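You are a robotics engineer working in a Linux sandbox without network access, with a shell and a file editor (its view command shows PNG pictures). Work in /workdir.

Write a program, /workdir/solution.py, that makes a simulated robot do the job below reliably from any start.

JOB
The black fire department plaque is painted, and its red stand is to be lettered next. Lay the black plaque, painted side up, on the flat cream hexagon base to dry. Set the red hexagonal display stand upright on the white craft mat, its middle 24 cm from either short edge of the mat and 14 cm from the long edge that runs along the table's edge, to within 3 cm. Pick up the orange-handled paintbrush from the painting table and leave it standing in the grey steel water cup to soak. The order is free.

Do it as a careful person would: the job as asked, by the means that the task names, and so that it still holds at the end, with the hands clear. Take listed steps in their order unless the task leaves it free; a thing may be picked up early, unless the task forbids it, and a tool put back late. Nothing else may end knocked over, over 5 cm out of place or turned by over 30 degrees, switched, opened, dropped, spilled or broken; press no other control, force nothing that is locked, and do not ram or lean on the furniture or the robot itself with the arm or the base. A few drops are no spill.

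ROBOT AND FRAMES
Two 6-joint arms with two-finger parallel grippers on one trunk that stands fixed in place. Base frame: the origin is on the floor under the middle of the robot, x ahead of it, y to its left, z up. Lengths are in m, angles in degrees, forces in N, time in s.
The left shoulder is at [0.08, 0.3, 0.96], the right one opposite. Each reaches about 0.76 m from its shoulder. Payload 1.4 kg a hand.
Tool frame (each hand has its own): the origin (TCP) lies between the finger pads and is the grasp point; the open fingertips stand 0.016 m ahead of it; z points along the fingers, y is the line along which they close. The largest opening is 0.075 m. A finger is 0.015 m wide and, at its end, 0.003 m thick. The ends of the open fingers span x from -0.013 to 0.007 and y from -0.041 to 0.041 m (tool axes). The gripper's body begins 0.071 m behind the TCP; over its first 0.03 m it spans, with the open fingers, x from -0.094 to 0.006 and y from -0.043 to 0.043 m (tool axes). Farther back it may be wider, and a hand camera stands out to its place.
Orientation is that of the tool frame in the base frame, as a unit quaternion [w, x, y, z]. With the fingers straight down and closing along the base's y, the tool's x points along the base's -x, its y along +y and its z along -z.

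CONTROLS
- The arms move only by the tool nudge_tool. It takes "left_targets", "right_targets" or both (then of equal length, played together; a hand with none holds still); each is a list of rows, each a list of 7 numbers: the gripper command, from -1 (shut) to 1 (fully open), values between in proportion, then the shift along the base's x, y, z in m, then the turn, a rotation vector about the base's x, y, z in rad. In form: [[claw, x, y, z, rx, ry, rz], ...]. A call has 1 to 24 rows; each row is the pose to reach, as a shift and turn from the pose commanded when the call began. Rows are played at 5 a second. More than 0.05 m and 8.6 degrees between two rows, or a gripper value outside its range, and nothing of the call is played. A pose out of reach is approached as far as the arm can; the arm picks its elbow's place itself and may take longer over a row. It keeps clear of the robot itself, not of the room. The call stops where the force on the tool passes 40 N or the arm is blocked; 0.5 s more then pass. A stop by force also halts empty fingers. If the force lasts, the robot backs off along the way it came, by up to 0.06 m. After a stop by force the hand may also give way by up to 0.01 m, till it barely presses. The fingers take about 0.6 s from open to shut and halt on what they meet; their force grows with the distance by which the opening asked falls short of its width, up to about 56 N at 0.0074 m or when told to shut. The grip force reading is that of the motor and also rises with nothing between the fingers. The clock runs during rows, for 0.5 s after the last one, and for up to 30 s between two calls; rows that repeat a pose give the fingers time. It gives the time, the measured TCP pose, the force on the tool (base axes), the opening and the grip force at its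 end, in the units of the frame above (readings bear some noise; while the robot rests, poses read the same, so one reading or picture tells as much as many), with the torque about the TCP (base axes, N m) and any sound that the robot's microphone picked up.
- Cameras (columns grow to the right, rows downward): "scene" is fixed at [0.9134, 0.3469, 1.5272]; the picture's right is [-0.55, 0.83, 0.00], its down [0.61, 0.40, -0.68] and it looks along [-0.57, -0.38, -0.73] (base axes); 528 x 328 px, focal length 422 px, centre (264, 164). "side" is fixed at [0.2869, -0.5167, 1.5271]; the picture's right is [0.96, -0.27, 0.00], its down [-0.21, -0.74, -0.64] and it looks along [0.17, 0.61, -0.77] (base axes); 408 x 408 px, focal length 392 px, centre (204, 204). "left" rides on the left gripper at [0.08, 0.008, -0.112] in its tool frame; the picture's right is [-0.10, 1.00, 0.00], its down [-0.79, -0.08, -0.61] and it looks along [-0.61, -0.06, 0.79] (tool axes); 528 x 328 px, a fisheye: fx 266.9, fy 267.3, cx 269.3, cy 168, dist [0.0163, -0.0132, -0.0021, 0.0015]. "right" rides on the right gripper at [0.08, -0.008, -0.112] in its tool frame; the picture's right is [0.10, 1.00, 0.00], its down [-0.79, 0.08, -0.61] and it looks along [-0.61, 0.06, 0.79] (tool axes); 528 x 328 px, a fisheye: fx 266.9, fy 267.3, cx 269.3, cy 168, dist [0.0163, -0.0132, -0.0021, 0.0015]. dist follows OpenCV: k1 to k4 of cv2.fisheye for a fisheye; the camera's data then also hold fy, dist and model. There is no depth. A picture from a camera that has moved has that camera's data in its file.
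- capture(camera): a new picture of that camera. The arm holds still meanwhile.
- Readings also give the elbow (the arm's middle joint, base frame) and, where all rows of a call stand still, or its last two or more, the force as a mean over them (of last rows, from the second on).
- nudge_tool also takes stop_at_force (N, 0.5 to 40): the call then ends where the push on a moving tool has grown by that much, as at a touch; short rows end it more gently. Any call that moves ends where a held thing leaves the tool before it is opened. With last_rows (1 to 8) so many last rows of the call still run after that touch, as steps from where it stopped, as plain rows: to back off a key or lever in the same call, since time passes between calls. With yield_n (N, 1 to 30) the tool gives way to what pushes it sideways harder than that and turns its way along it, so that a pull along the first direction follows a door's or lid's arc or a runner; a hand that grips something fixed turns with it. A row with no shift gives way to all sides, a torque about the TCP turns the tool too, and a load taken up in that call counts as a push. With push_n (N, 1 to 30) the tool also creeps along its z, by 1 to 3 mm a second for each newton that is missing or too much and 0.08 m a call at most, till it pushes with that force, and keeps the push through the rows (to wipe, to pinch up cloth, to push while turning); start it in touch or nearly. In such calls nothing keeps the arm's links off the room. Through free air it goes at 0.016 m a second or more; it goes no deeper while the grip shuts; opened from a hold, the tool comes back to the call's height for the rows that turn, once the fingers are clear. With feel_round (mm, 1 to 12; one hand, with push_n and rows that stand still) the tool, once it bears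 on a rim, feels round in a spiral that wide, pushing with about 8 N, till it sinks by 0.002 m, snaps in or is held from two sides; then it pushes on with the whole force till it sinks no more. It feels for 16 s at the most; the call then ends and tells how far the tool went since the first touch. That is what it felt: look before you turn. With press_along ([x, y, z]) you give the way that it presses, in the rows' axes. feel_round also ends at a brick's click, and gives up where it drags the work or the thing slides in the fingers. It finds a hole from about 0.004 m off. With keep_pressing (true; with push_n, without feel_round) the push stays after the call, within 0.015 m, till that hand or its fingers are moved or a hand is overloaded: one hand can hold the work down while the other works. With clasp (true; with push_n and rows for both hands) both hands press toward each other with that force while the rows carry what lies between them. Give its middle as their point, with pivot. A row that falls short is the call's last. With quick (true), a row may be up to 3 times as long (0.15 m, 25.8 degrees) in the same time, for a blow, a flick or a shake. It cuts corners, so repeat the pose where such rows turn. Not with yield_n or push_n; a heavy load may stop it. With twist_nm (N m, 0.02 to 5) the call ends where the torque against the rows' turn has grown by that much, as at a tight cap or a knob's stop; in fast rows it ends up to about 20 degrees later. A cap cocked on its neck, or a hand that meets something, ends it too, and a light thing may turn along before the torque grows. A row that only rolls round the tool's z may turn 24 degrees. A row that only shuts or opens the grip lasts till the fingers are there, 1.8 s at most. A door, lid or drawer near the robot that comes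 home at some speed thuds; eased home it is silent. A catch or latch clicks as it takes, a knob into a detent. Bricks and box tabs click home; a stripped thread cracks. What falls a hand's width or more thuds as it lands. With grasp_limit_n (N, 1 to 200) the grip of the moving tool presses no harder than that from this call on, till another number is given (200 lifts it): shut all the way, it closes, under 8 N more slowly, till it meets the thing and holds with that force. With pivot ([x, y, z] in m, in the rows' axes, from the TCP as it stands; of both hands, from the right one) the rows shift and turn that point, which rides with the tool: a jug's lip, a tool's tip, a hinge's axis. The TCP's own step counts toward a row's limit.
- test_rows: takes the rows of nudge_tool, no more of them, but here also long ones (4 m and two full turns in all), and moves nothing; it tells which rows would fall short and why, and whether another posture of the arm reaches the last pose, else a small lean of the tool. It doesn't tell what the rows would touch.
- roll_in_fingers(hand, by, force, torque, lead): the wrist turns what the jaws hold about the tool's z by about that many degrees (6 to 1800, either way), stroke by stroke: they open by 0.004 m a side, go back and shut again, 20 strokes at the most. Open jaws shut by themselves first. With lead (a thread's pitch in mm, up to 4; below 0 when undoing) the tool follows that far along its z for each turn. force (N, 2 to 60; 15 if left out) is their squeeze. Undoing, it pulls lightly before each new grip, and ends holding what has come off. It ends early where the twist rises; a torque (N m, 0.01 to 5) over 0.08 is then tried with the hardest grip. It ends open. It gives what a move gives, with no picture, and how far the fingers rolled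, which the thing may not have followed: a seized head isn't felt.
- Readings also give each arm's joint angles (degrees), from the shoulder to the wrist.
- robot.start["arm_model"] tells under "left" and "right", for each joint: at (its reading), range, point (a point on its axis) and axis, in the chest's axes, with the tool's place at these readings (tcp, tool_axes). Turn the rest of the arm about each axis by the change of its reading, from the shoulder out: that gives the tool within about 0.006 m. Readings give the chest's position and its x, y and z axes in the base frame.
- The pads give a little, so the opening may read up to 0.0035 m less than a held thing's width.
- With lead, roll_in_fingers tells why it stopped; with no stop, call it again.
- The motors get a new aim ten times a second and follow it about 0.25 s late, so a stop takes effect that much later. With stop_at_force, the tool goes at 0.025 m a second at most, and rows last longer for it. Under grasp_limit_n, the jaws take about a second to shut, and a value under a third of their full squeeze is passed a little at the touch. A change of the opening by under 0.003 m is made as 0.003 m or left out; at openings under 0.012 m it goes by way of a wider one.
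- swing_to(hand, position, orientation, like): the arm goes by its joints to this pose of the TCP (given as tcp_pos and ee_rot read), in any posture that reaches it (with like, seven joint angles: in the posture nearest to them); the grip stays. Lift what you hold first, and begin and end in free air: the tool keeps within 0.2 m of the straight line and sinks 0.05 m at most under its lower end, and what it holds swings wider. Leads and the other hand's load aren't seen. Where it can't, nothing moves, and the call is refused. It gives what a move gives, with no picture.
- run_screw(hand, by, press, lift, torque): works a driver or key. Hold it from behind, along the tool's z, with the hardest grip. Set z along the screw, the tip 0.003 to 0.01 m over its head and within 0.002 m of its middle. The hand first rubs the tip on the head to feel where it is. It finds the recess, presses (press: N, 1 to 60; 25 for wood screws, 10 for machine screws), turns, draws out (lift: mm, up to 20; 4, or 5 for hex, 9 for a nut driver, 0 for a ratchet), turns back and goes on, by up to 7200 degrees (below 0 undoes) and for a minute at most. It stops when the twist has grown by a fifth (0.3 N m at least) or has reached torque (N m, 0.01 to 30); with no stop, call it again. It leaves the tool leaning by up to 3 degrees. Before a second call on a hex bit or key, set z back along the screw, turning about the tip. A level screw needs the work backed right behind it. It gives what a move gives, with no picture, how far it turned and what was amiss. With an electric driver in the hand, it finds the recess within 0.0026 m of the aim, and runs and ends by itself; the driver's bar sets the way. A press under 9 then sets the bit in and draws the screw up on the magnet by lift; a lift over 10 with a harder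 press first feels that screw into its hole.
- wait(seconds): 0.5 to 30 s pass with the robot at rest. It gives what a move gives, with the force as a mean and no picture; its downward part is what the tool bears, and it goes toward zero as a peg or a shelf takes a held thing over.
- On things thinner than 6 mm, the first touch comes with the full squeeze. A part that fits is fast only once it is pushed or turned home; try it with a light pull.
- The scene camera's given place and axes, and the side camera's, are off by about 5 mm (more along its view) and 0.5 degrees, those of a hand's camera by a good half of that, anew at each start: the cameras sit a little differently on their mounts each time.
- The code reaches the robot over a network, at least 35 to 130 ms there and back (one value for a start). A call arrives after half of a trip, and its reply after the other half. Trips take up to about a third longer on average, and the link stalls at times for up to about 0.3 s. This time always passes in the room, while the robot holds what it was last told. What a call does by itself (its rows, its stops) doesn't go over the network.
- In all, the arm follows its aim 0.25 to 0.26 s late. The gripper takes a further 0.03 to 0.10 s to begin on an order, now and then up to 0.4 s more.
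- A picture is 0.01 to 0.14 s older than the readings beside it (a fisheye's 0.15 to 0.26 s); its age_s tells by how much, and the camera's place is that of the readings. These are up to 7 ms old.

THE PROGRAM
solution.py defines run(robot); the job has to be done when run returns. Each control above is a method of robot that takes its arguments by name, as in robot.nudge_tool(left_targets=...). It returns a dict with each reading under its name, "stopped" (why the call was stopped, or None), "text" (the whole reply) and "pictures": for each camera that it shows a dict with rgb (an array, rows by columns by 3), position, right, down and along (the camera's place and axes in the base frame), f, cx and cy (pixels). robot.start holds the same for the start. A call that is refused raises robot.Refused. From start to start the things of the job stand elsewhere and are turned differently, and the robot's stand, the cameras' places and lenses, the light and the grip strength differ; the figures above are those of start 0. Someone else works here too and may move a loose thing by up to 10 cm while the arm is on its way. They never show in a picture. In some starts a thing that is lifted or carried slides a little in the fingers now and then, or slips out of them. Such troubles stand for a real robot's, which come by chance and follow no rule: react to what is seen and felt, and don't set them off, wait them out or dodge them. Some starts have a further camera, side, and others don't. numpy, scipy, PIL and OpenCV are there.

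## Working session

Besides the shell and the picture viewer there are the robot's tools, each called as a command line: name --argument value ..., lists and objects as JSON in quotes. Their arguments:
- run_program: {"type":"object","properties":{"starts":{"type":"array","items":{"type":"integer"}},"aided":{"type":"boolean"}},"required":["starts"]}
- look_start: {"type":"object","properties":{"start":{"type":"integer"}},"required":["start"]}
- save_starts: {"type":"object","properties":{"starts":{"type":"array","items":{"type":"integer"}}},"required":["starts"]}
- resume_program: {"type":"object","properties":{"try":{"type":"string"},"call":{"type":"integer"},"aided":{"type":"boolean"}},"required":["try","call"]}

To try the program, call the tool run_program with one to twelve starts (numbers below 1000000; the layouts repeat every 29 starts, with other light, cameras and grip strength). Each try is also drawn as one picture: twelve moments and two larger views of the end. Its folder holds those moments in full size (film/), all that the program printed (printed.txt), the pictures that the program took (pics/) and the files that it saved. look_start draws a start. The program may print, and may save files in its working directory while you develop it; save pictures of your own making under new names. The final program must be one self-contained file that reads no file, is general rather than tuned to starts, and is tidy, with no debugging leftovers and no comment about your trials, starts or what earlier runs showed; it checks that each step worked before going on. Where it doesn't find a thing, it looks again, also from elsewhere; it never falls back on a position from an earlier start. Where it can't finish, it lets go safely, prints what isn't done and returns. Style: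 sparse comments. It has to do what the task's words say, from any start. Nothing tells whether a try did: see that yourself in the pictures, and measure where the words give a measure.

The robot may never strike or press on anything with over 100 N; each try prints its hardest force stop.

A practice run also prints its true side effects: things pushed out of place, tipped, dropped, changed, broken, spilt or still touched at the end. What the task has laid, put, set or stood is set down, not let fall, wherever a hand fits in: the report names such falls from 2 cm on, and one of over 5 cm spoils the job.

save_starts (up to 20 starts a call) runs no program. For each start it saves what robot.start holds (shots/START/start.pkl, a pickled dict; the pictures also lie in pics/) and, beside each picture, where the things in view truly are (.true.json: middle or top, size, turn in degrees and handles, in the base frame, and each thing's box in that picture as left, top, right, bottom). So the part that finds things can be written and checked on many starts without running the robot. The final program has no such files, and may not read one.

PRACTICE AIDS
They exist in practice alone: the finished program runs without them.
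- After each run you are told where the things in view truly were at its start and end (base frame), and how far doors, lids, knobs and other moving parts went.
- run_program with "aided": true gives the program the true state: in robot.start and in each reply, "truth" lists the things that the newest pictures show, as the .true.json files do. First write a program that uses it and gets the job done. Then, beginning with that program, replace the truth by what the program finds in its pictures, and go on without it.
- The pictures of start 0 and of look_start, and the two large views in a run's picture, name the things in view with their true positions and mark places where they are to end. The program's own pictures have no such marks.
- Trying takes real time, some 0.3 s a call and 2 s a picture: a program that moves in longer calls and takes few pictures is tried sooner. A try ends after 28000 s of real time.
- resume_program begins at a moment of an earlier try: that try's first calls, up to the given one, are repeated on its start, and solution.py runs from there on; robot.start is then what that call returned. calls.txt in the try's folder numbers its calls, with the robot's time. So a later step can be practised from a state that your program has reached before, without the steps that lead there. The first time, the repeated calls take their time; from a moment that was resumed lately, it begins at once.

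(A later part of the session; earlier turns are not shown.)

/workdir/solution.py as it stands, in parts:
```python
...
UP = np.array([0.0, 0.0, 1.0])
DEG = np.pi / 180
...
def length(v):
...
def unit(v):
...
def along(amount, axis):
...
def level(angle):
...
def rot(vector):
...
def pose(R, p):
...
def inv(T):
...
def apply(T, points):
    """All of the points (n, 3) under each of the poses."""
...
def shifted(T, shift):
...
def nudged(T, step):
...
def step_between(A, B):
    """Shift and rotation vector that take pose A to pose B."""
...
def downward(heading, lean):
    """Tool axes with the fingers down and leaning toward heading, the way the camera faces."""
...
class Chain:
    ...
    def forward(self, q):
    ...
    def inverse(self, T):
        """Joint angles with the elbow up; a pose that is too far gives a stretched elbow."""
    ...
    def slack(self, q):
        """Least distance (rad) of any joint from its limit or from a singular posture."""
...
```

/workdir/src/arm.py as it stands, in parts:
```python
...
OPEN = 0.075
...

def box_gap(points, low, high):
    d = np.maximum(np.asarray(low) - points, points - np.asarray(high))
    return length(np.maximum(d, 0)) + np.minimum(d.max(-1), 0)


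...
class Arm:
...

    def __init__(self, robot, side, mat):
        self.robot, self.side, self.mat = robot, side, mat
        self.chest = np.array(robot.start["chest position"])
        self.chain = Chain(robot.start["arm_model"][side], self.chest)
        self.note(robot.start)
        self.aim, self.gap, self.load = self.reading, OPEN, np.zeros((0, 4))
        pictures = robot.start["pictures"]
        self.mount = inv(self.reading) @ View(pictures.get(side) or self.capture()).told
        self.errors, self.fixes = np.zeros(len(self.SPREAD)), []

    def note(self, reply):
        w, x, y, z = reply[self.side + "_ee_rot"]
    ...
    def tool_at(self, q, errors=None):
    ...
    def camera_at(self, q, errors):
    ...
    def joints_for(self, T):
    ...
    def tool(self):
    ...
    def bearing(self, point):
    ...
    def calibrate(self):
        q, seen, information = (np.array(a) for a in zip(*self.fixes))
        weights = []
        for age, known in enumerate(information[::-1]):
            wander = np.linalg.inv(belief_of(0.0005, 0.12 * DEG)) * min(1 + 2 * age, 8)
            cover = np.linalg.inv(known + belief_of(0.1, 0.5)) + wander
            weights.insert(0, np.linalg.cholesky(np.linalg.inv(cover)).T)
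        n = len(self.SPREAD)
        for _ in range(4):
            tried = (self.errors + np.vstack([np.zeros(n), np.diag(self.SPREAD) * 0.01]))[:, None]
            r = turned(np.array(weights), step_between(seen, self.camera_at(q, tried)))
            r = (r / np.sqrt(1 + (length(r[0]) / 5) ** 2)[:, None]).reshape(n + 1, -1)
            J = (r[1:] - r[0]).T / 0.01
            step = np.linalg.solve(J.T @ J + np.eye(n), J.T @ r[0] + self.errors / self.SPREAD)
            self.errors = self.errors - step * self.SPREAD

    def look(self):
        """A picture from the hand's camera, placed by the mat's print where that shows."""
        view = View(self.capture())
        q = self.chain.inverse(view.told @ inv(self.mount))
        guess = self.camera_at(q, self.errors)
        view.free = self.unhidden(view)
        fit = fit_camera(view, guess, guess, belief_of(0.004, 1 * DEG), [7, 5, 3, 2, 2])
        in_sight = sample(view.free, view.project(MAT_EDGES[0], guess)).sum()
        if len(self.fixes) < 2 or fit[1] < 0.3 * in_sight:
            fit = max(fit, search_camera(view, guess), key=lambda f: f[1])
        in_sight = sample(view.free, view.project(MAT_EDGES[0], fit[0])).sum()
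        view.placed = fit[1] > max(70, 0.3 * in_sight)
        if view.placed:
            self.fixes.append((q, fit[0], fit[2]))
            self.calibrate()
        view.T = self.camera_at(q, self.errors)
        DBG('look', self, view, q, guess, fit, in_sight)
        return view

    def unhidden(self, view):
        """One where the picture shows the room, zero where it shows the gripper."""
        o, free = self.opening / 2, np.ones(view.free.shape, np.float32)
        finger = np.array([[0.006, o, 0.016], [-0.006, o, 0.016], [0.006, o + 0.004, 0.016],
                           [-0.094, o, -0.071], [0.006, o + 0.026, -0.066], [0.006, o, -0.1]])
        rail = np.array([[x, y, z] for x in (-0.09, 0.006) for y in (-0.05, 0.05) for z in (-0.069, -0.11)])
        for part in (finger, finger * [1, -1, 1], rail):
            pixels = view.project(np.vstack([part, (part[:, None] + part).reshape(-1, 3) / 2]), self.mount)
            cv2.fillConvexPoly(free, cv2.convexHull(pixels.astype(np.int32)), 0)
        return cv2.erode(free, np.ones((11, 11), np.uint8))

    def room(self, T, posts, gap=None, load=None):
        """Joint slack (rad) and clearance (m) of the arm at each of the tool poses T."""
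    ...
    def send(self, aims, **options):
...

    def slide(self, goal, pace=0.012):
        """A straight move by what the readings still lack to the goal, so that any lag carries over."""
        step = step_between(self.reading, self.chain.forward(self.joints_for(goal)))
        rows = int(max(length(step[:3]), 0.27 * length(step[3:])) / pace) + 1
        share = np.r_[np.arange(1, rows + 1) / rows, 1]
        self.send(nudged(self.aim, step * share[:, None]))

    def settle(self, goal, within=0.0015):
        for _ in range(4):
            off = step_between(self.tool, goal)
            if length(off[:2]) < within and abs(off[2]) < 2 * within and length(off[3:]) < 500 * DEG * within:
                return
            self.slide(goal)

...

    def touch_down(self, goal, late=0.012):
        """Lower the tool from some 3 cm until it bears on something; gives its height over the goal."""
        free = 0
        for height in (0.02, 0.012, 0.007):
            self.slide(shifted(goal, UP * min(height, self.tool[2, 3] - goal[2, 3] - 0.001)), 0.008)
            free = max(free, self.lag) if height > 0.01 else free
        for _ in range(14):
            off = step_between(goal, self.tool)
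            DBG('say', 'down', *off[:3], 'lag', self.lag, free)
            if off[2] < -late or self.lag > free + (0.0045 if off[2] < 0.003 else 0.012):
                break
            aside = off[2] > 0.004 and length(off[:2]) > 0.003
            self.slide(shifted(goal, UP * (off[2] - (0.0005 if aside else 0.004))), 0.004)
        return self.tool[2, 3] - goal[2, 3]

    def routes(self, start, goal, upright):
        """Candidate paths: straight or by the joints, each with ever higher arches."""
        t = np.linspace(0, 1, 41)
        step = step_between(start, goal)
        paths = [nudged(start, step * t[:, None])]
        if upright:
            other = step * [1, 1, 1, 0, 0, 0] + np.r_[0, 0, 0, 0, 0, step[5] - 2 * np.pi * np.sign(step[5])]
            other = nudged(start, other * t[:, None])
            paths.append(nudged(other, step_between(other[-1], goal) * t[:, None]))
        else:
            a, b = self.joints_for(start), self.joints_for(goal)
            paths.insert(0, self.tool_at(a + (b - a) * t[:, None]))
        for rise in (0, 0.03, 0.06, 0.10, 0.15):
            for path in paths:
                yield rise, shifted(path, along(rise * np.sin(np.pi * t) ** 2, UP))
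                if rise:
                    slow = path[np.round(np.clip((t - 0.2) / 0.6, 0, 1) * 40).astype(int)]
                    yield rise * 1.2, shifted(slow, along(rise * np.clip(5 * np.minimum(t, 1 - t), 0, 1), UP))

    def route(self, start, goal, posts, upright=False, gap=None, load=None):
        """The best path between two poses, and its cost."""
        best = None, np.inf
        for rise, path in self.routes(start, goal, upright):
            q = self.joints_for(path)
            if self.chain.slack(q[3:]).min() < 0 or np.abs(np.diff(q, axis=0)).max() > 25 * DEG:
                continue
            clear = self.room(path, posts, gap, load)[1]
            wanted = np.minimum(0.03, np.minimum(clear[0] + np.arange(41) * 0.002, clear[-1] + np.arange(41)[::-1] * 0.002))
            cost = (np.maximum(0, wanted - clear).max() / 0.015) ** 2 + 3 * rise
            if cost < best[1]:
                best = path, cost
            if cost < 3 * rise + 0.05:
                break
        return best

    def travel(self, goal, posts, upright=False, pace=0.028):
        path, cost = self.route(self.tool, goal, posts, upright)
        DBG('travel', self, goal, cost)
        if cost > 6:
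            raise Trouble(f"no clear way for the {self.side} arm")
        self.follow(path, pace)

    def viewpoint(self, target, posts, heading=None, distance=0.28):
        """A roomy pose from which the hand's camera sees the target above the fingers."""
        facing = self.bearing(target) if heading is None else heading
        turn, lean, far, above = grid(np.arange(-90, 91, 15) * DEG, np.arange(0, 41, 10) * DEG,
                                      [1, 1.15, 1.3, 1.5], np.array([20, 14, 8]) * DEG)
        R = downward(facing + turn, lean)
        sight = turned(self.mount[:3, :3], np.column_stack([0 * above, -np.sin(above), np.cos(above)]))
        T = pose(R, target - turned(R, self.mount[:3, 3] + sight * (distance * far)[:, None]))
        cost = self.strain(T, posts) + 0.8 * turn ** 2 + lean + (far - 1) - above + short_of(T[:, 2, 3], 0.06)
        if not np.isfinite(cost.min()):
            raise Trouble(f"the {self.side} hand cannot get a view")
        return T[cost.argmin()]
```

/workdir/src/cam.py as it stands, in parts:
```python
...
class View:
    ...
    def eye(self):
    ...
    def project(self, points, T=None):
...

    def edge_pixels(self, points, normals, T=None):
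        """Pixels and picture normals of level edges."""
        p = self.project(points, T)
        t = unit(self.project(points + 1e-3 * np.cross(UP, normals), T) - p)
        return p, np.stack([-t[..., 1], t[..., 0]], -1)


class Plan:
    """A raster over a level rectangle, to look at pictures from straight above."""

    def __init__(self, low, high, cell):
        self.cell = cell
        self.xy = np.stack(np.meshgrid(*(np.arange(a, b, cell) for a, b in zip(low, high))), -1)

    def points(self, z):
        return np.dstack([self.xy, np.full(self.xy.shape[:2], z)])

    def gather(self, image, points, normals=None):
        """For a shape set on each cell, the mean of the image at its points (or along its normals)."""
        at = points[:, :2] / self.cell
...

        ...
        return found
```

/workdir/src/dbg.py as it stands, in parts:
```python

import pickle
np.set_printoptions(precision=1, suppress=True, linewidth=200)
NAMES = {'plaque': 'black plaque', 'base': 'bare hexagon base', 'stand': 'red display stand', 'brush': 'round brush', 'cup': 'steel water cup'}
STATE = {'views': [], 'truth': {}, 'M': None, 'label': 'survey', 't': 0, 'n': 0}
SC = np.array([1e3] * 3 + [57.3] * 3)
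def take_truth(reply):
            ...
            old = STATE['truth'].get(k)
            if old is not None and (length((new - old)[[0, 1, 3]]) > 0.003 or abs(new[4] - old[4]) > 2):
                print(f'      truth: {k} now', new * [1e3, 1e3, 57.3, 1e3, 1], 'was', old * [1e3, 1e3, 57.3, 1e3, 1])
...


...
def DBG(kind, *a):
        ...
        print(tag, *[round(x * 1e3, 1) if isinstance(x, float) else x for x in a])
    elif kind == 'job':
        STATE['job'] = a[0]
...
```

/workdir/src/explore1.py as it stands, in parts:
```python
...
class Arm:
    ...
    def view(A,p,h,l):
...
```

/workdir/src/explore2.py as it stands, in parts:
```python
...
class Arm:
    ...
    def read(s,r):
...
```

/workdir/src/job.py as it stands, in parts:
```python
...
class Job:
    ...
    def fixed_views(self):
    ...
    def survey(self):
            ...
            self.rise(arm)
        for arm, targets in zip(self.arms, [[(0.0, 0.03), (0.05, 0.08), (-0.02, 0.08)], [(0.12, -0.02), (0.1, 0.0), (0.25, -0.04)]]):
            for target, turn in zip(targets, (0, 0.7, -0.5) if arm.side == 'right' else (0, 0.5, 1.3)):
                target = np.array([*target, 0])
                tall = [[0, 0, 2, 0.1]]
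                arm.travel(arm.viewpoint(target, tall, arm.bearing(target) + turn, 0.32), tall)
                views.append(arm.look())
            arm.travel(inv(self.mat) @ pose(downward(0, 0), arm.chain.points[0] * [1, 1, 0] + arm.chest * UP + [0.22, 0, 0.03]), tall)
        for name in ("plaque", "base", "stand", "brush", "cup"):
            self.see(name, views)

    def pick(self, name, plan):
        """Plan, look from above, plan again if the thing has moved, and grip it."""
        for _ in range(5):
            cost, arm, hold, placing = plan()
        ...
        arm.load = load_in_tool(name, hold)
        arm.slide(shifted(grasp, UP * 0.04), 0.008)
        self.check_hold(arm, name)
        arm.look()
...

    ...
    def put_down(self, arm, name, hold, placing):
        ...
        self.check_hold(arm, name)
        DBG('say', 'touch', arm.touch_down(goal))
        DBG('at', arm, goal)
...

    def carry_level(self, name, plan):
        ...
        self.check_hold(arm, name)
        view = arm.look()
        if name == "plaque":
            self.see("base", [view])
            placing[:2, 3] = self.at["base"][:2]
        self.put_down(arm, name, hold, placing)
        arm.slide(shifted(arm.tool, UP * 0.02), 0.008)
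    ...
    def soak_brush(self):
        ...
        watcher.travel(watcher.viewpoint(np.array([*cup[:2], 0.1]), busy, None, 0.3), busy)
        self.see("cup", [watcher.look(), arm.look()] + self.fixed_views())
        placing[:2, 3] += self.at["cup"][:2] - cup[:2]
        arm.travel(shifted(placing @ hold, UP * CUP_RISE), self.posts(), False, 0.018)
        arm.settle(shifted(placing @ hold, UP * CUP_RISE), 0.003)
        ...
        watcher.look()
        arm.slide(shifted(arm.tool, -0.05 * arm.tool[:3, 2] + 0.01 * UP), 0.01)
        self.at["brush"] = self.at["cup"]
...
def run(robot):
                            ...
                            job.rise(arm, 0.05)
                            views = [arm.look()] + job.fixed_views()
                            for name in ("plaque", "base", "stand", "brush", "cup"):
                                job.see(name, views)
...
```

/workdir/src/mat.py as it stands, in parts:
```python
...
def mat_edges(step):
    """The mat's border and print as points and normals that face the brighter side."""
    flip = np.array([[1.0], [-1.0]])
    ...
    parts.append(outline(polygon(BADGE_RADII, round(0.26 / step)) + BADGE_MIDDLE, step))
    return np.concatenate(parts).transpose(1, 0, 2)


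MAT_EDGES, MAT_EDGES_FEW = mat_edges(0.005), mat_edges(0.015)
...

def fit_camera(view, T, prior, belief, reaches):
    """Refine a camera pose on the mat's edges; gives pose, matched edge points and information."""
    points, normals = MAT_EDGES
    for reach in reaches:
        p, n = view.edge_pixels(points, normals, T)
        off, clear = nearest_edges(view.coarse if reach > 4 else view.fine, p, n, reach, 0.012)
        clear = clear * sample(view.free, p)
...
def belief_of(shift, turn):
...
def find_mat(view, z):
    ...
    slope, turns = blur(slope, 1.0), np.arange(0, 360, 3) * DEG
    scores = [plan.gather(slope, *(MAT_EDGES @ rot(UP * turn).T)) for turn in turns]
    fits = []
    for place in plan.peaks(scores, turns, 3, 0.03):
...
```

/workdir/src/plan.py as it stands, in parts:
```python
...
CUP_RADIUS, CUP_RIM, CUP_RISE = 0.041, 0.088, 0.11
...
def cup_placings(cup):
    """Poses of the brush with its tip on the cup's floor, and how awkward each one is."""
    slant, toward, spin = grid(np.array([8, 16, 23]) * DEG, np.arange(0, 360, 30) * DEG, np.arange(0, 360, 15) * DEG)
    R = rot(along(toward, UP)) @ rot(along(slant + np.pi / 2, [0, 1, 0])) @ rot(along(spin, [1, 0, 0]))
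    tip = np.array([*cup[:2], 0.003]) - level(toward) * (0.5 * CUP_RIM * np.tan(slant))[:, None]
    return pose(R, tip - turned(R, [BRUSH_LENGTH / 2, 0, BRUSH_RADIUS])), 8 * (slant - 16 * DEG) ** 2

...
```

View /workdir/tmp/m.png

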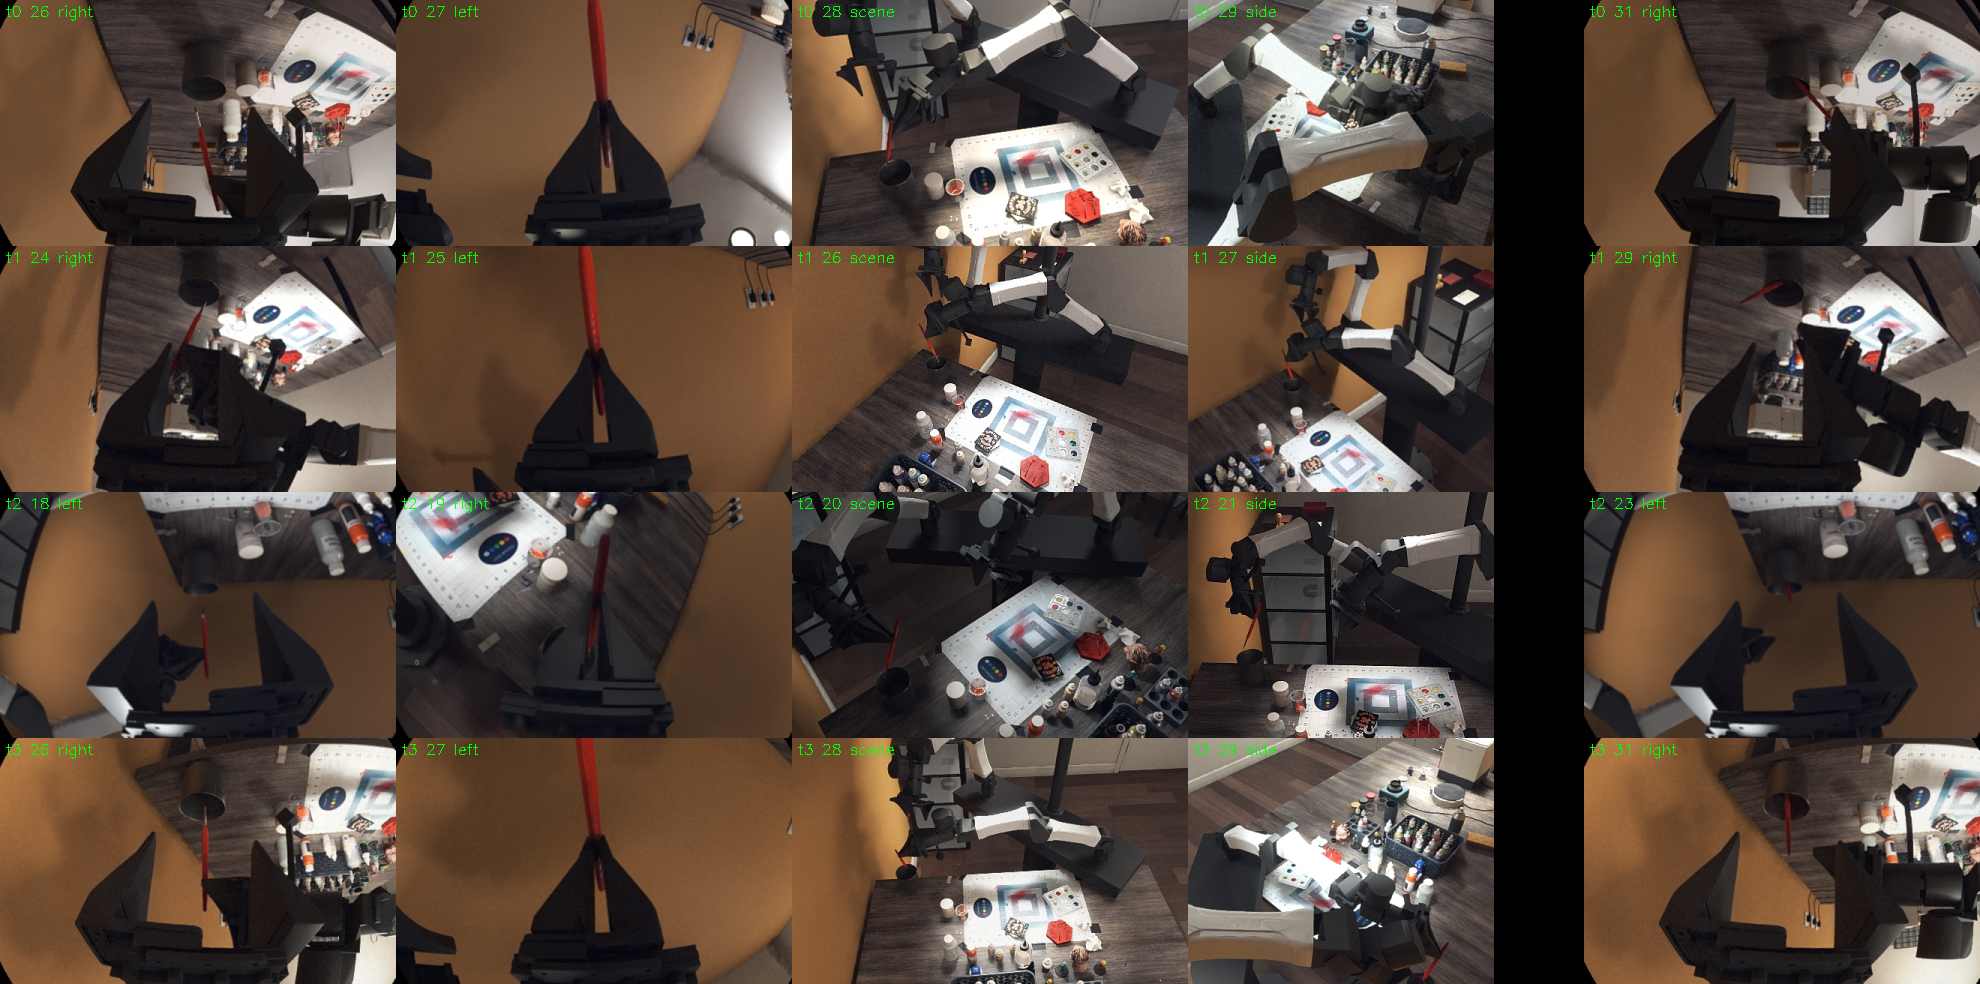

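```bash
cd /workdir && python - <<'EOF'
s=open('src/cam.py').read()
a=s.index('    def edge_pixels'); b=s.index('class Plan')
s=s[:a]+'''    def edge_pixels(self, points, tangents, T=None):
        """Pixels of edge points, and the picture's directions across the edges."""
        p = self.project(points, T)
        t = unit(self.project(points + 1e-3 * tangents, T) - p)
        return p, np.stack([-t[..., 1], t[..., 0]], -1)


'''+s[b:]
open('src/cam.py','w').write(s)

s=open('src/mat.py').read()
s=s.replace('''def fit_camera(view, T, prior, belief, reaches):
    """Refine a camera pose on the mat's edges; gives pose, matched edge points and information."""
    points, normals = MAT_EDGES
    for reach in reaches:
        p, n = view.edge_pixels(points, normals, T)
''','''def fit_camera(view, T, prior, belief, reaches, edges=MAT_EDGES):
    """Refine a camera pose on known edges; gives pose, matched edge points and information."""
    points = edges[0]
    for reach in reaches:
        p, n = view.edge_pixels(*edges, T)
''')
s=s.replace('''    """The mat's border and print as points and normals that face the brighter side."""''','''    """The mat's border and print as points and tangents, with the brighter side on the right."""''')
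s=s.replace('''    return np.concatenate(parts).transpose(1, 0, 2)
''','''    points, normals = np.concatenate(parts).transpose(1, 0, 2)
    return np.array([points, np.cross(UP, normals)])
''')
s=s.replace('''    scores = [plan.gather(slope, *(MAT_EDGES @ rot(UP * turn).T)) for turn in turns]
''','''    shape = np.array([MAT_EDGES[0], np.cross(MAT_EDGES[1], UP)])
    scores = [plan.gather(slope, *(shape @ rot(UP * turn).T)) for turn in turns]
''')
open('src/mat.py','w').write(s)

s=open('src/arm.py').read()
s=s.replace('''def box_gap(''','''def finger_edges():
    """The outline of the open fingers as the hand's camera sees it: points and tangents."""
    corners = np.array([[0.0052, 0.0248, -0.0505], [0.0052, 0.0076, -0.0085], [0.0052, 0.0035, 0.015],
                        [0.004, 0.0001, 0.0155], [-0.0055, 0.0002, 0.0155], [-0.0432, 0.0027, -0.0205]])
    edges = [[a + (b - a) * (k + 0.5) / n + [0, OPEN / 2, 0], unit(b - a)]
             for a, b, n in zip(corners, corners[1:], (14, 9, 1, 4, 12)) for k in range(n)]
    return np.concatenate([edges, np.array(edges) * [[1, -1, 1], [-1, 1, -1]]]).transpose(1, 0, 2)


def box_gap(''')
s=s.replace('''    def __init__(self, robot, side, mat):
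''','''    PLAY = np.array([0.2, 0.6, 0.4, 0.3, 0.3, 0.25]) * DEG

    def __init__(self, robot, side, mat):
''')
s=s.replace('''        self.errors, self.fixes = np.zeros(len(self.SPREAD)), []
''','''        self.errors, self.fixes = np.zeros(len(self.SPREAD)), []
        self.fingers = self.mount, 35, np.zeros((6, 6))
''')
s=s.replace('''        n = len(self.SPREAD)
        for _ in range(4):
''','''        n, held = len(self.SPREAD), np.eye(len(self.SPREAD))[10:] * self.SPREAD
        for _ in range(4):
''')
s=s.replace('''            step = np.linalg.solve(J.T @ J + np.eye(n), J.T @ r[0] + self.errors / self.SPREAD)
''','''            askew = held.T @ self.fingers[2] @ (self.errors[10:] - step_between(self.mount, self.fingers[0]))
            step = np.linalg.solve(J.T @ J + held.T @ self.fingers[2] @ held + np.eye(n),
                                   J.T @ r[0] + askew + self.errors / self.SPREAD)
''')
s=s.replace('''        guess = self.camera_at(q, self.errors)
        view.free = self.unhidden(view)
''','''        guess = self.camera_at(q, self.errors)
        if self.opening > OPEN - 0.001:
            fit = fit_camera(view, self.mount, self.mount, belief_of(0.004, 0.3 * DEG), [14, 10, 7, 4, 3, 2], finger_edges())
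            self.fingers = max(self.fingers, fit, key=lambda f: f[1])
            DBG('say', 'fingers', round(fit[1]), step_between(self.mount, fit[0]) * SC)
        view.free = self.unhidden(view)
''')
s=s.replace('''reshape(-1, 3) / 2]), self.mount)''','''reshape(-1, 3) / 2]), self.fingers[0])''')
a=s.index('    def slide'); b=s.index('    def settle')
s=s[:a]+'''    def slide(self, goal, pace=0.012):
        """A straight move from the readings to the goal that allows for the joints' play."""
        now, end = self.chain.inverse(self.reading), self.joints_for(goal)
        lead = self.chain.inverse(self.aim) - now
        way = np.clip((end - now) / (0.4 * DEG), -1, 1)
        lead += way * np.maximum(0, self.PLAY - lead * np.sign(way))
        start = self.chain.forward(now + lead)
        step = step_between(start, self.chain.forward(end + lead))
        rows = int(max(length(step[:3]), 0.27 * length(step[3:])) / pace) + 1
        self.send(nudged(start, step * np.r_[np.arange(1, rows + 1) / rows, 1][:, None]))

'''+s[b:]
a=s.index('    def touch_down'); b=s.index('    def routes')
s=s[:a]+'''    def touch_down(self, goal, early=0.003, late=0.009):
        """Lower the tool from some 3 cm until it bears on something; gives its height over the goal."""
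        free = 0
        for height in (0.02, 0.012):
            self.slide(shifted(goal, UP * min(height, self.tool[2, 3] - goal[2, 3] - 0.002)), 0.008)
            free = max(free, self.lag)
        for _ in range(14):
            height = self.tool[2, 3] - goal[2, 3]
            DBG('say', 'down', *step_between(goal, self.tool)[:3], 'lag', self.lag, free)
            if height < -late or self.lag > free + (0.0045 if height < early else 0.012):
                break
            if height > 0.004 and self.lag < free + 0.003:
                self.slide(shifted(goal, UP * (height - 0.005)), 0.005)
            else:
                self.send(shifted(self.aim, along([-0.004, -0.004], UP)))
        return self.tool[2, 3] - goal[2, 3]

'''+s[b:]
a=s.index('    def routes'); b=s.index('    def travel')
s=s[:a]+'''    def routes(self, start, goal, upright):
        """Batches of candidate paths: plain ones, arches over them, then detours by the joints."""
        t = np.linspace(0, 1, 41)
        step, a, b = step_between(start, goal), self.joints_for(start), self.joints_for(goal)
        plain = [nudged(start, step * t[:, None])]
        if upright:
            other_way = nudged(start, np.r_[step[:3], UP * (step[5] - 2 * np.pi * np.sign(step[5]))] * t[:, None])
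            plain.append(nudged(other_way, step_between(other_way[-1], goal) * t[:, None]))
        else:
            plain.append(self.tool_at(a + (b - a) * t[:, None]))
        plain = np.array(plain)
        yield plain
        late = plain[:, np.round(np.clip((t - 0.2) / 0.6, 0, 1) * 40).astype(int)]
        yield np.concatenate([shifted(paths, along(rise * shape, UP)) for rise in (0.015, 0.03, 0.06, 0.10, 0.15)
                              for paths, shape in ((plain, np.sin(np.pi * t) ** 2), (late, np.clip(2.5 - abs(5 * t - 2.5), 0, 1)))])
        if not upright:
            bends = np.random.default_rng(0).normal(0, [8, 10, 10, 20, 20, 20], (3, 150, 3, 6)) * DEG
            for batch in bends:
                yield self.tool_at(a + (b - a) * t[:, None] + np.sin(np.pi * t[:, None] * [1, 2, 3]) / [1, 2, 4] @ batch)

    def route(self, start, goal, posts, upright=False, gap=None, load=None):
        """The best path between two poses, and a cost that grows as the way gets tight."""
        best = None, np.inf
        for paths in self.routes(start, goal, upright):
            q = self.joints_for(paths)
            paths = paths[(self.chain.slack(q[:, 3:]).min(1) > 0) & (abs(np.diff(q, axis=1)).max((1, 2)) < 25 * DEG)]
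            if len(paths):
                clear, ramp = self.room(paths, posts, gap, load)[1], np.arange(41) * 0.002
                wanted = np.minimum(0.03, np.minimum(clear[:, :1] + ramp, clear[:, -1:] + ramp[::-1]))
                detour = length(np.diff(paths[..., :3, 3], axis=1)).sum(1) - length(goal[:3, 3] - start[:3, 3])
                rise = paths[..., 2, 3].max(1) - max(start[2, 3], goal[2, 3])
                cost = (np.maximum(0, wanted - clear).max(1) / 0.015) ** 2 + detour + 3 * rise
                best = min(best, (paths[cost.argmin()], cost.min()), key=lambda route: route[1])
            if best[1] < 0.5:
                break
        return best

'''+s[b:]
s=s.replace('''    def viewpoint(self, target, posts, heading=None, distance=0.28):
        """A roomy pose from which the hand's camera sees the target above the fingers."""''','''    def viewpoint(self, target, posts, heading=None, distance=0.28, over=(20, 14, 8)):
        """A roomy pose from which the camera sees the target so many degrees over the picture's middle."""''')
s=s.replace("np.array([20, 14, 8]) * DEG)","np.array(over) * DEG)")
open('src/arm.py','w').write(s)

s=open('src/plan.py').read()
s=s.replace('''    tip = np.array([*cup[:2], 0.003]) - level(toward) * (0.5 * CUP_RIM * np.tan(slant))[:, None]
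''','''    tip = np.array([*cup[:2], 0.003]) + level(toward) * (0.022 - CUP_RIM * np.tan(slant))[:, None]
''')
s=s.replace("np.array([8, 16, 23]) * DEG","np.array([10, 16, 22]) * DEG")
open('src/plan.py','w').write(s)

s=open('src/job.py').read()
a=s.index('        for arm, targets in zip'); b=s.index('        for name in ("plaque", "base", "stand", "brush", "cup"):\n            self.see(name, views)')
s=s[:a]+'''        tall = [[0, 0, 2, 0.1]]
        for arm, spots in zip(self.arms, [[(0.0, 0.0, 0, 0), (0.0, 0.0, 0.2, 1), (0.07, 0.06, 0.6, 0), (-0.03, 0.08, -0.2, 0)], [(0.1, 0.0, 0, 0), (0.04, 0.0, 0.2, 1), (0.25, -0.04, 0, 0), (0.34, -0.05, 1.0, 0)]]):
            for x, y, turn, low in spots:
                target = np.array([x, y, 0])
                heading = arm.bearing(target) + turn
                arm.travel(arm.viewpoint(target, tall, heading, *((0.27, [-2]) if low else (0.3,))), tall)
                views.append(arm.look())
            arm.travel(inv(self.mat) @ pose(downward(0, 0), arm.chain.points[0] * [1, 1, 0] + arm.chest * UP + [0.22, 0, 0.03]), tall)
        views += self.fixed_views()
'''+s[b:]
s=s.replace("DBG('say', 'touch', arm.touch_down(goal))","DBG('say', 'touch', arm.touch_down(goal, 0.008))")
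s=s.replace('''        arm.slide(shifted(grasp, UP * 0.04), 0.008)
''','''        arm.slide(shifted(grasp, UP * 0.025), 0.008)
''')
s=s.replace('''        view = arm.look()
        if name == "plaque":
            self.see("base", [view])
''','''        view = arm.look()
        DBG('held', arm, name, hold)
        if name == "plaque":
            self.see("base", [view] + self.fixed_views())
''')
s=s.replace('''        placing[:2, 3] += self.at["cup"][:2] - cup[:2]
''','''        DBG('held', arm, "brush", hold)
        placing[:2, 3] += self.at["cup"][:2] - cup[:2]
''')
s=s.replace('''        arm.look()
        return arm, hold, placing''','''        arm.look()
        DBG('held', arm, name, hold)
        return arm, hold, placing''')
s=s.replace('''        watcher.look()
        arm.slide(shifted(arm.tool, -0.05''','''        arm.slide(shifted(arm.tool, -0.05''')
s=s.replace('''        job.fixed_views()
    finally''','''        STATE['label'] = 'end'
        job.fixed_views()
    finally''')
open('src/job.py','w').write(s)

s=open('src/dbg.py').read()
s=s.replace('''    elif kind == 'job':''','''    elif kind == 'held':
        arm, name, hold = a
        T, t = arm.tool @ inv(hold), STATE['truth'][name]
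        c = apply(T, [[0, 0, {'plaque': 0.002, 'stand': 0.037, 'brush': 0.0045}[name]]])[0]
        STATE['views'][-1].update(held=(name, T))
        print(tag, 'HELD', name, 'true-expected', (t[[0, 1, 3]] - c) * 1e3, 'tilt', t[4], 'exp', round(np.degrees(np.arccos(T[2, 2])), 1), 'xaxis', round(np.degrees(np.arcsin(-T[2, 0])), 1), 'open', arm.opening)
    elif kind == 'job':''')
s=s.replace('''            if old is not None and (length((new - old)[[0, 1, 3]]) > 0.003 or abs(new[4] - old[4]) > 2):''','''            if old is not None and length((new - old)[:2]) > 0.012 and abs(new[3] - old[3]) < 0.001:
                print(f'MOVED {k} during', STATE['label'], STATE['n'], (new - old) * [1e3, 1e3, 57.3, 1e3, 1])
            if old is not None and (length((new - old)[[0, 1, 3]]) > 0.003 or abs(new[4] - old[4]) > 2):''')
s=s.replace('''import pickle
''','''import pickle, builtins
LOG = open('log.txt', 'w')
def print(*a):
    builtins.print(*a, file=LOG, flush=True)
    if any(str(x).startswith(('TROUBLE', 'MOVED', 'NOT DONE')) for x in a[:2]):
        builtins.print(*a)
''')
open('src/dbg.py','w').write(s)
EOF
cat src/{kin,cam,mat,arm,plan,job,dbg,aided}.py > solution.py && python -c "import solution" && rm -f log.txt
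```

```text
(no output)
```

run_program --starts '[3,4,5]' --aided true

```text
start 3: the program ran to its end; ended at 171 s after 143 calls; force stops 0; side effects: none; picture: runs/008_start3/film.png
truly, at the start (base frame, m): black plaque middle [0.343, 0.078, 0.764], turned -116.0 degrees; bare hexagon base middle [0.494, 0.22, 0.769], turned -101.0 degrees; red display stand middle [0.407, 0.346, 0.799], turned -36.0 degrees; craft mat top [0.375, 0.163, 0.762], turned -45.0 degrees; round brush middle [0.526, 0.064, 0.766], turned -142.0 degrees; steel water cup middle [0.619, -0.228, 0.805], turned 140.0 degrees; crumpled paper towel middle [0.318, 0.397, 0.772], its own corners [[0.335, 0.375, 0.77], [0.342, 0.408, 0.769], [0.3, 0.417, 0.764], [0.295, 0.387, 0.769]], 57% lying open; paint palette middle [0.28, 0.28, 0.767], turned -24.0 degrees; nozzle cap middle [0.58, 0.309, 0.891], turned -100.0 degrees; bottle cap middle [0.551, 0.387, 0.831], turned -129.0 degrees; monkey bust middle [0.462, 0.45, 0.806], turned -45.0 degrees; bottle cap middle [0.576, 0.268, 0.824], turned -133.0 degrees; used paper towel middle [0.364, 0.461, 0.772], its own corners [[0.397, 0.453, 0.767], [0.369, 0.492, 0.773], [0.339, 0.479, 0.763], [0.353, 0.433, 0.766]], 71% lying open; water squeeze bottle middle [0.58, 0.309, 0.819], turned -100.0 degrees; thinner bottle middle [0.551, 0.387, 0.794], turned -129.0 degrees; black bottle cap middle [0.427, 0.466, 0.766], turned -45.0 degrees
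truly, at the end (base frame, m): black plaque middle [0.495, 0.222, 0.778], turned -165.0 degrees; bare hexagon base middle [0.494, 0.22, 0.769], turned -100.0 degrees; red display stand middle [0.376, 0.161, 0.799], turned -74.0 degrees; craft mat top [0.375, 0.163, 0.762], turned -45.0 degrees; round brush middle [0.635, -0.215, 0.837], turned -151.0 degrees; steel water cup middle [0.619, -0.228, 0.805], turned 139.0 degrees; paint palette middle [0.28, 0.28, 0.767], turned -24.0 degrees; crumpled paper towel middle [0.318, 0.397, 0.772], its own corners [[0.335, 0.375, 0.77], [0.342, 0.408, 0.769], [0.3, 0.417, 0.764], [0.295, 0.387, 0.769]], 57% lying open; used paper towel middle [0.364, 0.461, 0.772], its own corners [[0.397, 0.453, 0.767], [0.369, 0.492, 0.773], [0.339, 0.479, 0.763], [0.353, 0.433, 0.766]], 71% lying open; monkey bust middle [0.462, 0.45, 0.806], turned -45.0 degrees; black bottle cap middle [0.427, 0.466, 0.766], turned -45.0 degrees; nozzle cap middle [0.58, 0.309, 0.891], turned -100.0 degrees; bottle cap middle [0.551, 0.387, 0.831], turned -129.0 degrees; bottle cap middle [0.576, 0.268, 0.824], turned -133.0 degrees; rescue worker figure middle [0.431, 0.525, 0.792], turned -45.0 degrees; explorer figure middle [0.519, 0.432, 0.791], turned -45.0 degrees

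start 4: the program ran to its end; ended at 151 s after 118 calls; force stops 0; side effects: none; picture: runs/008_start4/film.png
truly, at the start (base frame, m): black plaque middle [0.419, 0.102, 0.764], turned 140.0 degrees; bare hexagon base middle [0.523, 0.127, 0.769], turned -45.0 degrees; red display stand middle [0.43, 0.258, 0.799], turned -36.0 degrees; craft mat top [0.375, 0.092, 0.762], turned -45.0 degrees; round brush middle [0.433, -0.069, 0.766], turned -146.0 degrees; steel water cup middle [0.674, -0.194, 0.805], turned -63.0 degrees; monkey bust middle [0.462, 0.379, 0.806], turned -45.0 degrees; crumpled paper towel middle [0.318, 0.326, 0.772], its own corners [[0.335, 0.304, 0.77], [0.342, 0.338, 0.769], [0.3, 0.346, 0.764], [0.295, 0.316, 0.769]], 57% lying open; used paper towel middle [0.364, 0.39, 0.772], its own corners [[0.397, 0.382, 0.767], [0.369, 0.421, 0.773], [0.339, 0.408, 0.763], [0.353, 0.362, 0.766]], 71% lying open; black bottle cap middle [0.427, 0.395, 0.766], turned -45.0 degrees; bottle cap middle [0.551, 0.316, 0.831], turned -129.0 degrees; explorer figure middle [0.519, 0.361, 0.791], turned -45.0 degrees; thinner bottle middle [0.551, 0.316, 0.794], turned -129.0 degrees; tape scrap middle [0.495, -0.202, 0.762], its own corners [[0.483, -0.219, 0.76], [0.516, -0.196, 0.762], [0.507, -0.184, 0.762], [0.474, -0.207, 0.76]], 100% lying open; paint palette middle [0.28, 0.209, 0.767], turned -24.0 degrees; rescue worker figure middle [0.431, 0.454, 0.792], turned -45.0 degrees
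truly, at the end (base frame, m): black plaque middle [0.521, 0.128, 0.778], turned 135.0 degrees; bare hexagon base middle [0.523, 0.127, 0.769], turned -45.0 degrees; red display stand middle [0.373, 0.089, 0.799], turned -65.0 degrees; craft mat top [0.375, 0.092, 0.762], turned -45.0 degrees; round brush middle [0.685, -0.176, 0.836], turned -131.0 degrees; steel water cup middle [0.674, -0.194, 0.805], turned -63.0 degrees; crumpled paper towel middle [0.318, 0.326, 0.772], its own corners [[0.335, 0.304, 0.77], [0.342, 0.338, 0.769], [0.3, 0.346, 0.764], [0.295, 0.316, 0.769]], 57% lying open; paint palette middle [0.28, 0.209, 0.767], turned -24.0 degrees; used paper towel middle [0.364, 0.39, 0.772], its own corners [[0.397, 0.382, 0.767], [0.369, 0.421, 0.773], [0.339, 0.408, 0.763], [0.353, 0.362, 0.766]], 71% lying open; monkey bust middle [0.462, 0.379, 0.806], turned -45.0 degrees; black bottle cap middle [0.427, 0.395, 0.766], turned -45.0 degrees; rescue worker figure middle [0.431, 0.454, 0.792], turned -45.0 degrees; bottle cap middle [0.551, 0.316, 0.831], turned -129.0 degrees; tape scrap middle [0.495, -0.202, 0.762], its own corners [[0.483, -0.219, 0.76], [0.516, -0.196, 0.762], [0.507, -0.184, 0.762], [0.474, -0.207, 0.76]], 100% lying open; nozzle cap middle [0.58, 0.238, 0.891], turned -100.0 degrees; explorer figure middle [0.519, 0.361, 0.791], turned -45.0 degrees

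start 5: the program ran to its end; ended at 155 s after 121 calls; force stops 0; side effects: none; picture: runs/008_start5/film.png
truly, at the start (base frame, m): black plaque middle [0.431, 0.036, 0.764], turned 121.0 degrees; bare hexagon base middle [0.559, 0.092, 0.769], turned -45.0 degrees; red display stand middle [0.465, 0.213, 0.799], turned 136.0 degrees; craft mat top [0.41, 0.057, 0.762], turned -45.0 degrees; round brush middle [0.492, -0.099, 0.766], turned 40.0 degrees; steel water cup middle [0.653, -0.281, 0.805], turned 87.0 degrees; crumpled paper towel middle [0.354, 0.291, 0.772], its own corners [[0.37, 0.269, 0.77], [0.377, 0.302, 0.769], [0.335, 0.311, 0.764], [0.33, 0.281, 0.769]], 57% lying open; used paper towel middle [0.399, 0.355, 0.772], its own corners [[0.432, 0.347, 0.767], [0.404, 0.386, 0.773], [0.374, 0.373, 0.763], [0.389, 0.327, 0.766]], 71% lying open; monkey bust middle [0.498, 0.343, 0.806], turned -45.0 degrees; black bottle cap middle [0.462, 0.36, 0.766], turned -45.0 degrees; rescue worker figure middle [0.467, 0.419, 0.792], turned -45.0 degrees; paint palette middle [0.315, 0.174, 0.767], turned -24.0 degrees; tape scrap middle [0.53, -0.237, 0.762], its own corners [[0.518, -0.255, 0.76], [0.551, -0.232, 0.762], [0.543, -0.22, 0.762], [0.51, -0.242, 0.76]], 100% lying open; explorer figure middle [0.555, 0.326, 0.791], turned -45.0 degrees; bottle cap middle [0.587, 0.281, 0.831], turned -129.0 degrees; thinner bottle middle [0.587, 0.281, 0.794], turned -129.0 degrees
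truly, at the end (base frame, m): black plaque middle [0.555, 0.094, 0.778], turned 134.0 degrees; bare hexagon base middle [0.556, 0.096, 0.769], turned -45.0 degrees; red display stand middle [0.406, 0.057, 0.799], turned 105.0 degrees; craft mat top [0.41, 0.057, 0.762], turned -45.0 degrees; round brush middle [0.631, -0.277, 0.836], turned -14.0 degrees; steel water cup middle [0.653, -0.281, 0.805], turned 87.0 degrees; crumpled paper towel middle [0.354, 0.291, 0.772], its own corners [[0.37, 0.269, 0.77], [0.377, 0.302, 0.769], [0.335, 0.311, 0.764], [0.33, 0.281, 0.769]], 57% lying open; used paper towel middle [0.399, 0.355, 0.772], its own corners [[0.432, 0.347, 0.767], [0.404, 0.386, 0.773], [0.374, 0.373, 0.763], [0.389, 0.327, 0.766]], 71% lying open; paint palette middle [0.315, 0.174, 0.767], turned -24.0 degrees; monkey bust middle [0.498, 0.343, 0.806], turned -45.0 degrees; black bottle cap middle [0.462, 0.36, 0.766], turned -45.0 degrees; rescue worker figure middle [0.467, 0.419, 0.792], turned -45.0 degrees; tape scrap middle [0.53, -0.237, 0.762], its own corners [[0.518, -0.255, 0.76], [0.551, -0.232, 0.762], [0.543, -0.22, 0.762], [0.51, -0.242, 0.76]], 100% lying open; bottle cap middle [0.587, 0.281, 0.831], turned -129.0 degrees; explorer figure middle [0.555, 0.326, 0.791], turned -45.0 degrees; bottle cap middle [0.579, 0.398, 0.827], turned -75.0 degrees
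MOVED plaque during plaque 26 [ 56.6 -18.4   1.    0.    0. ]
```

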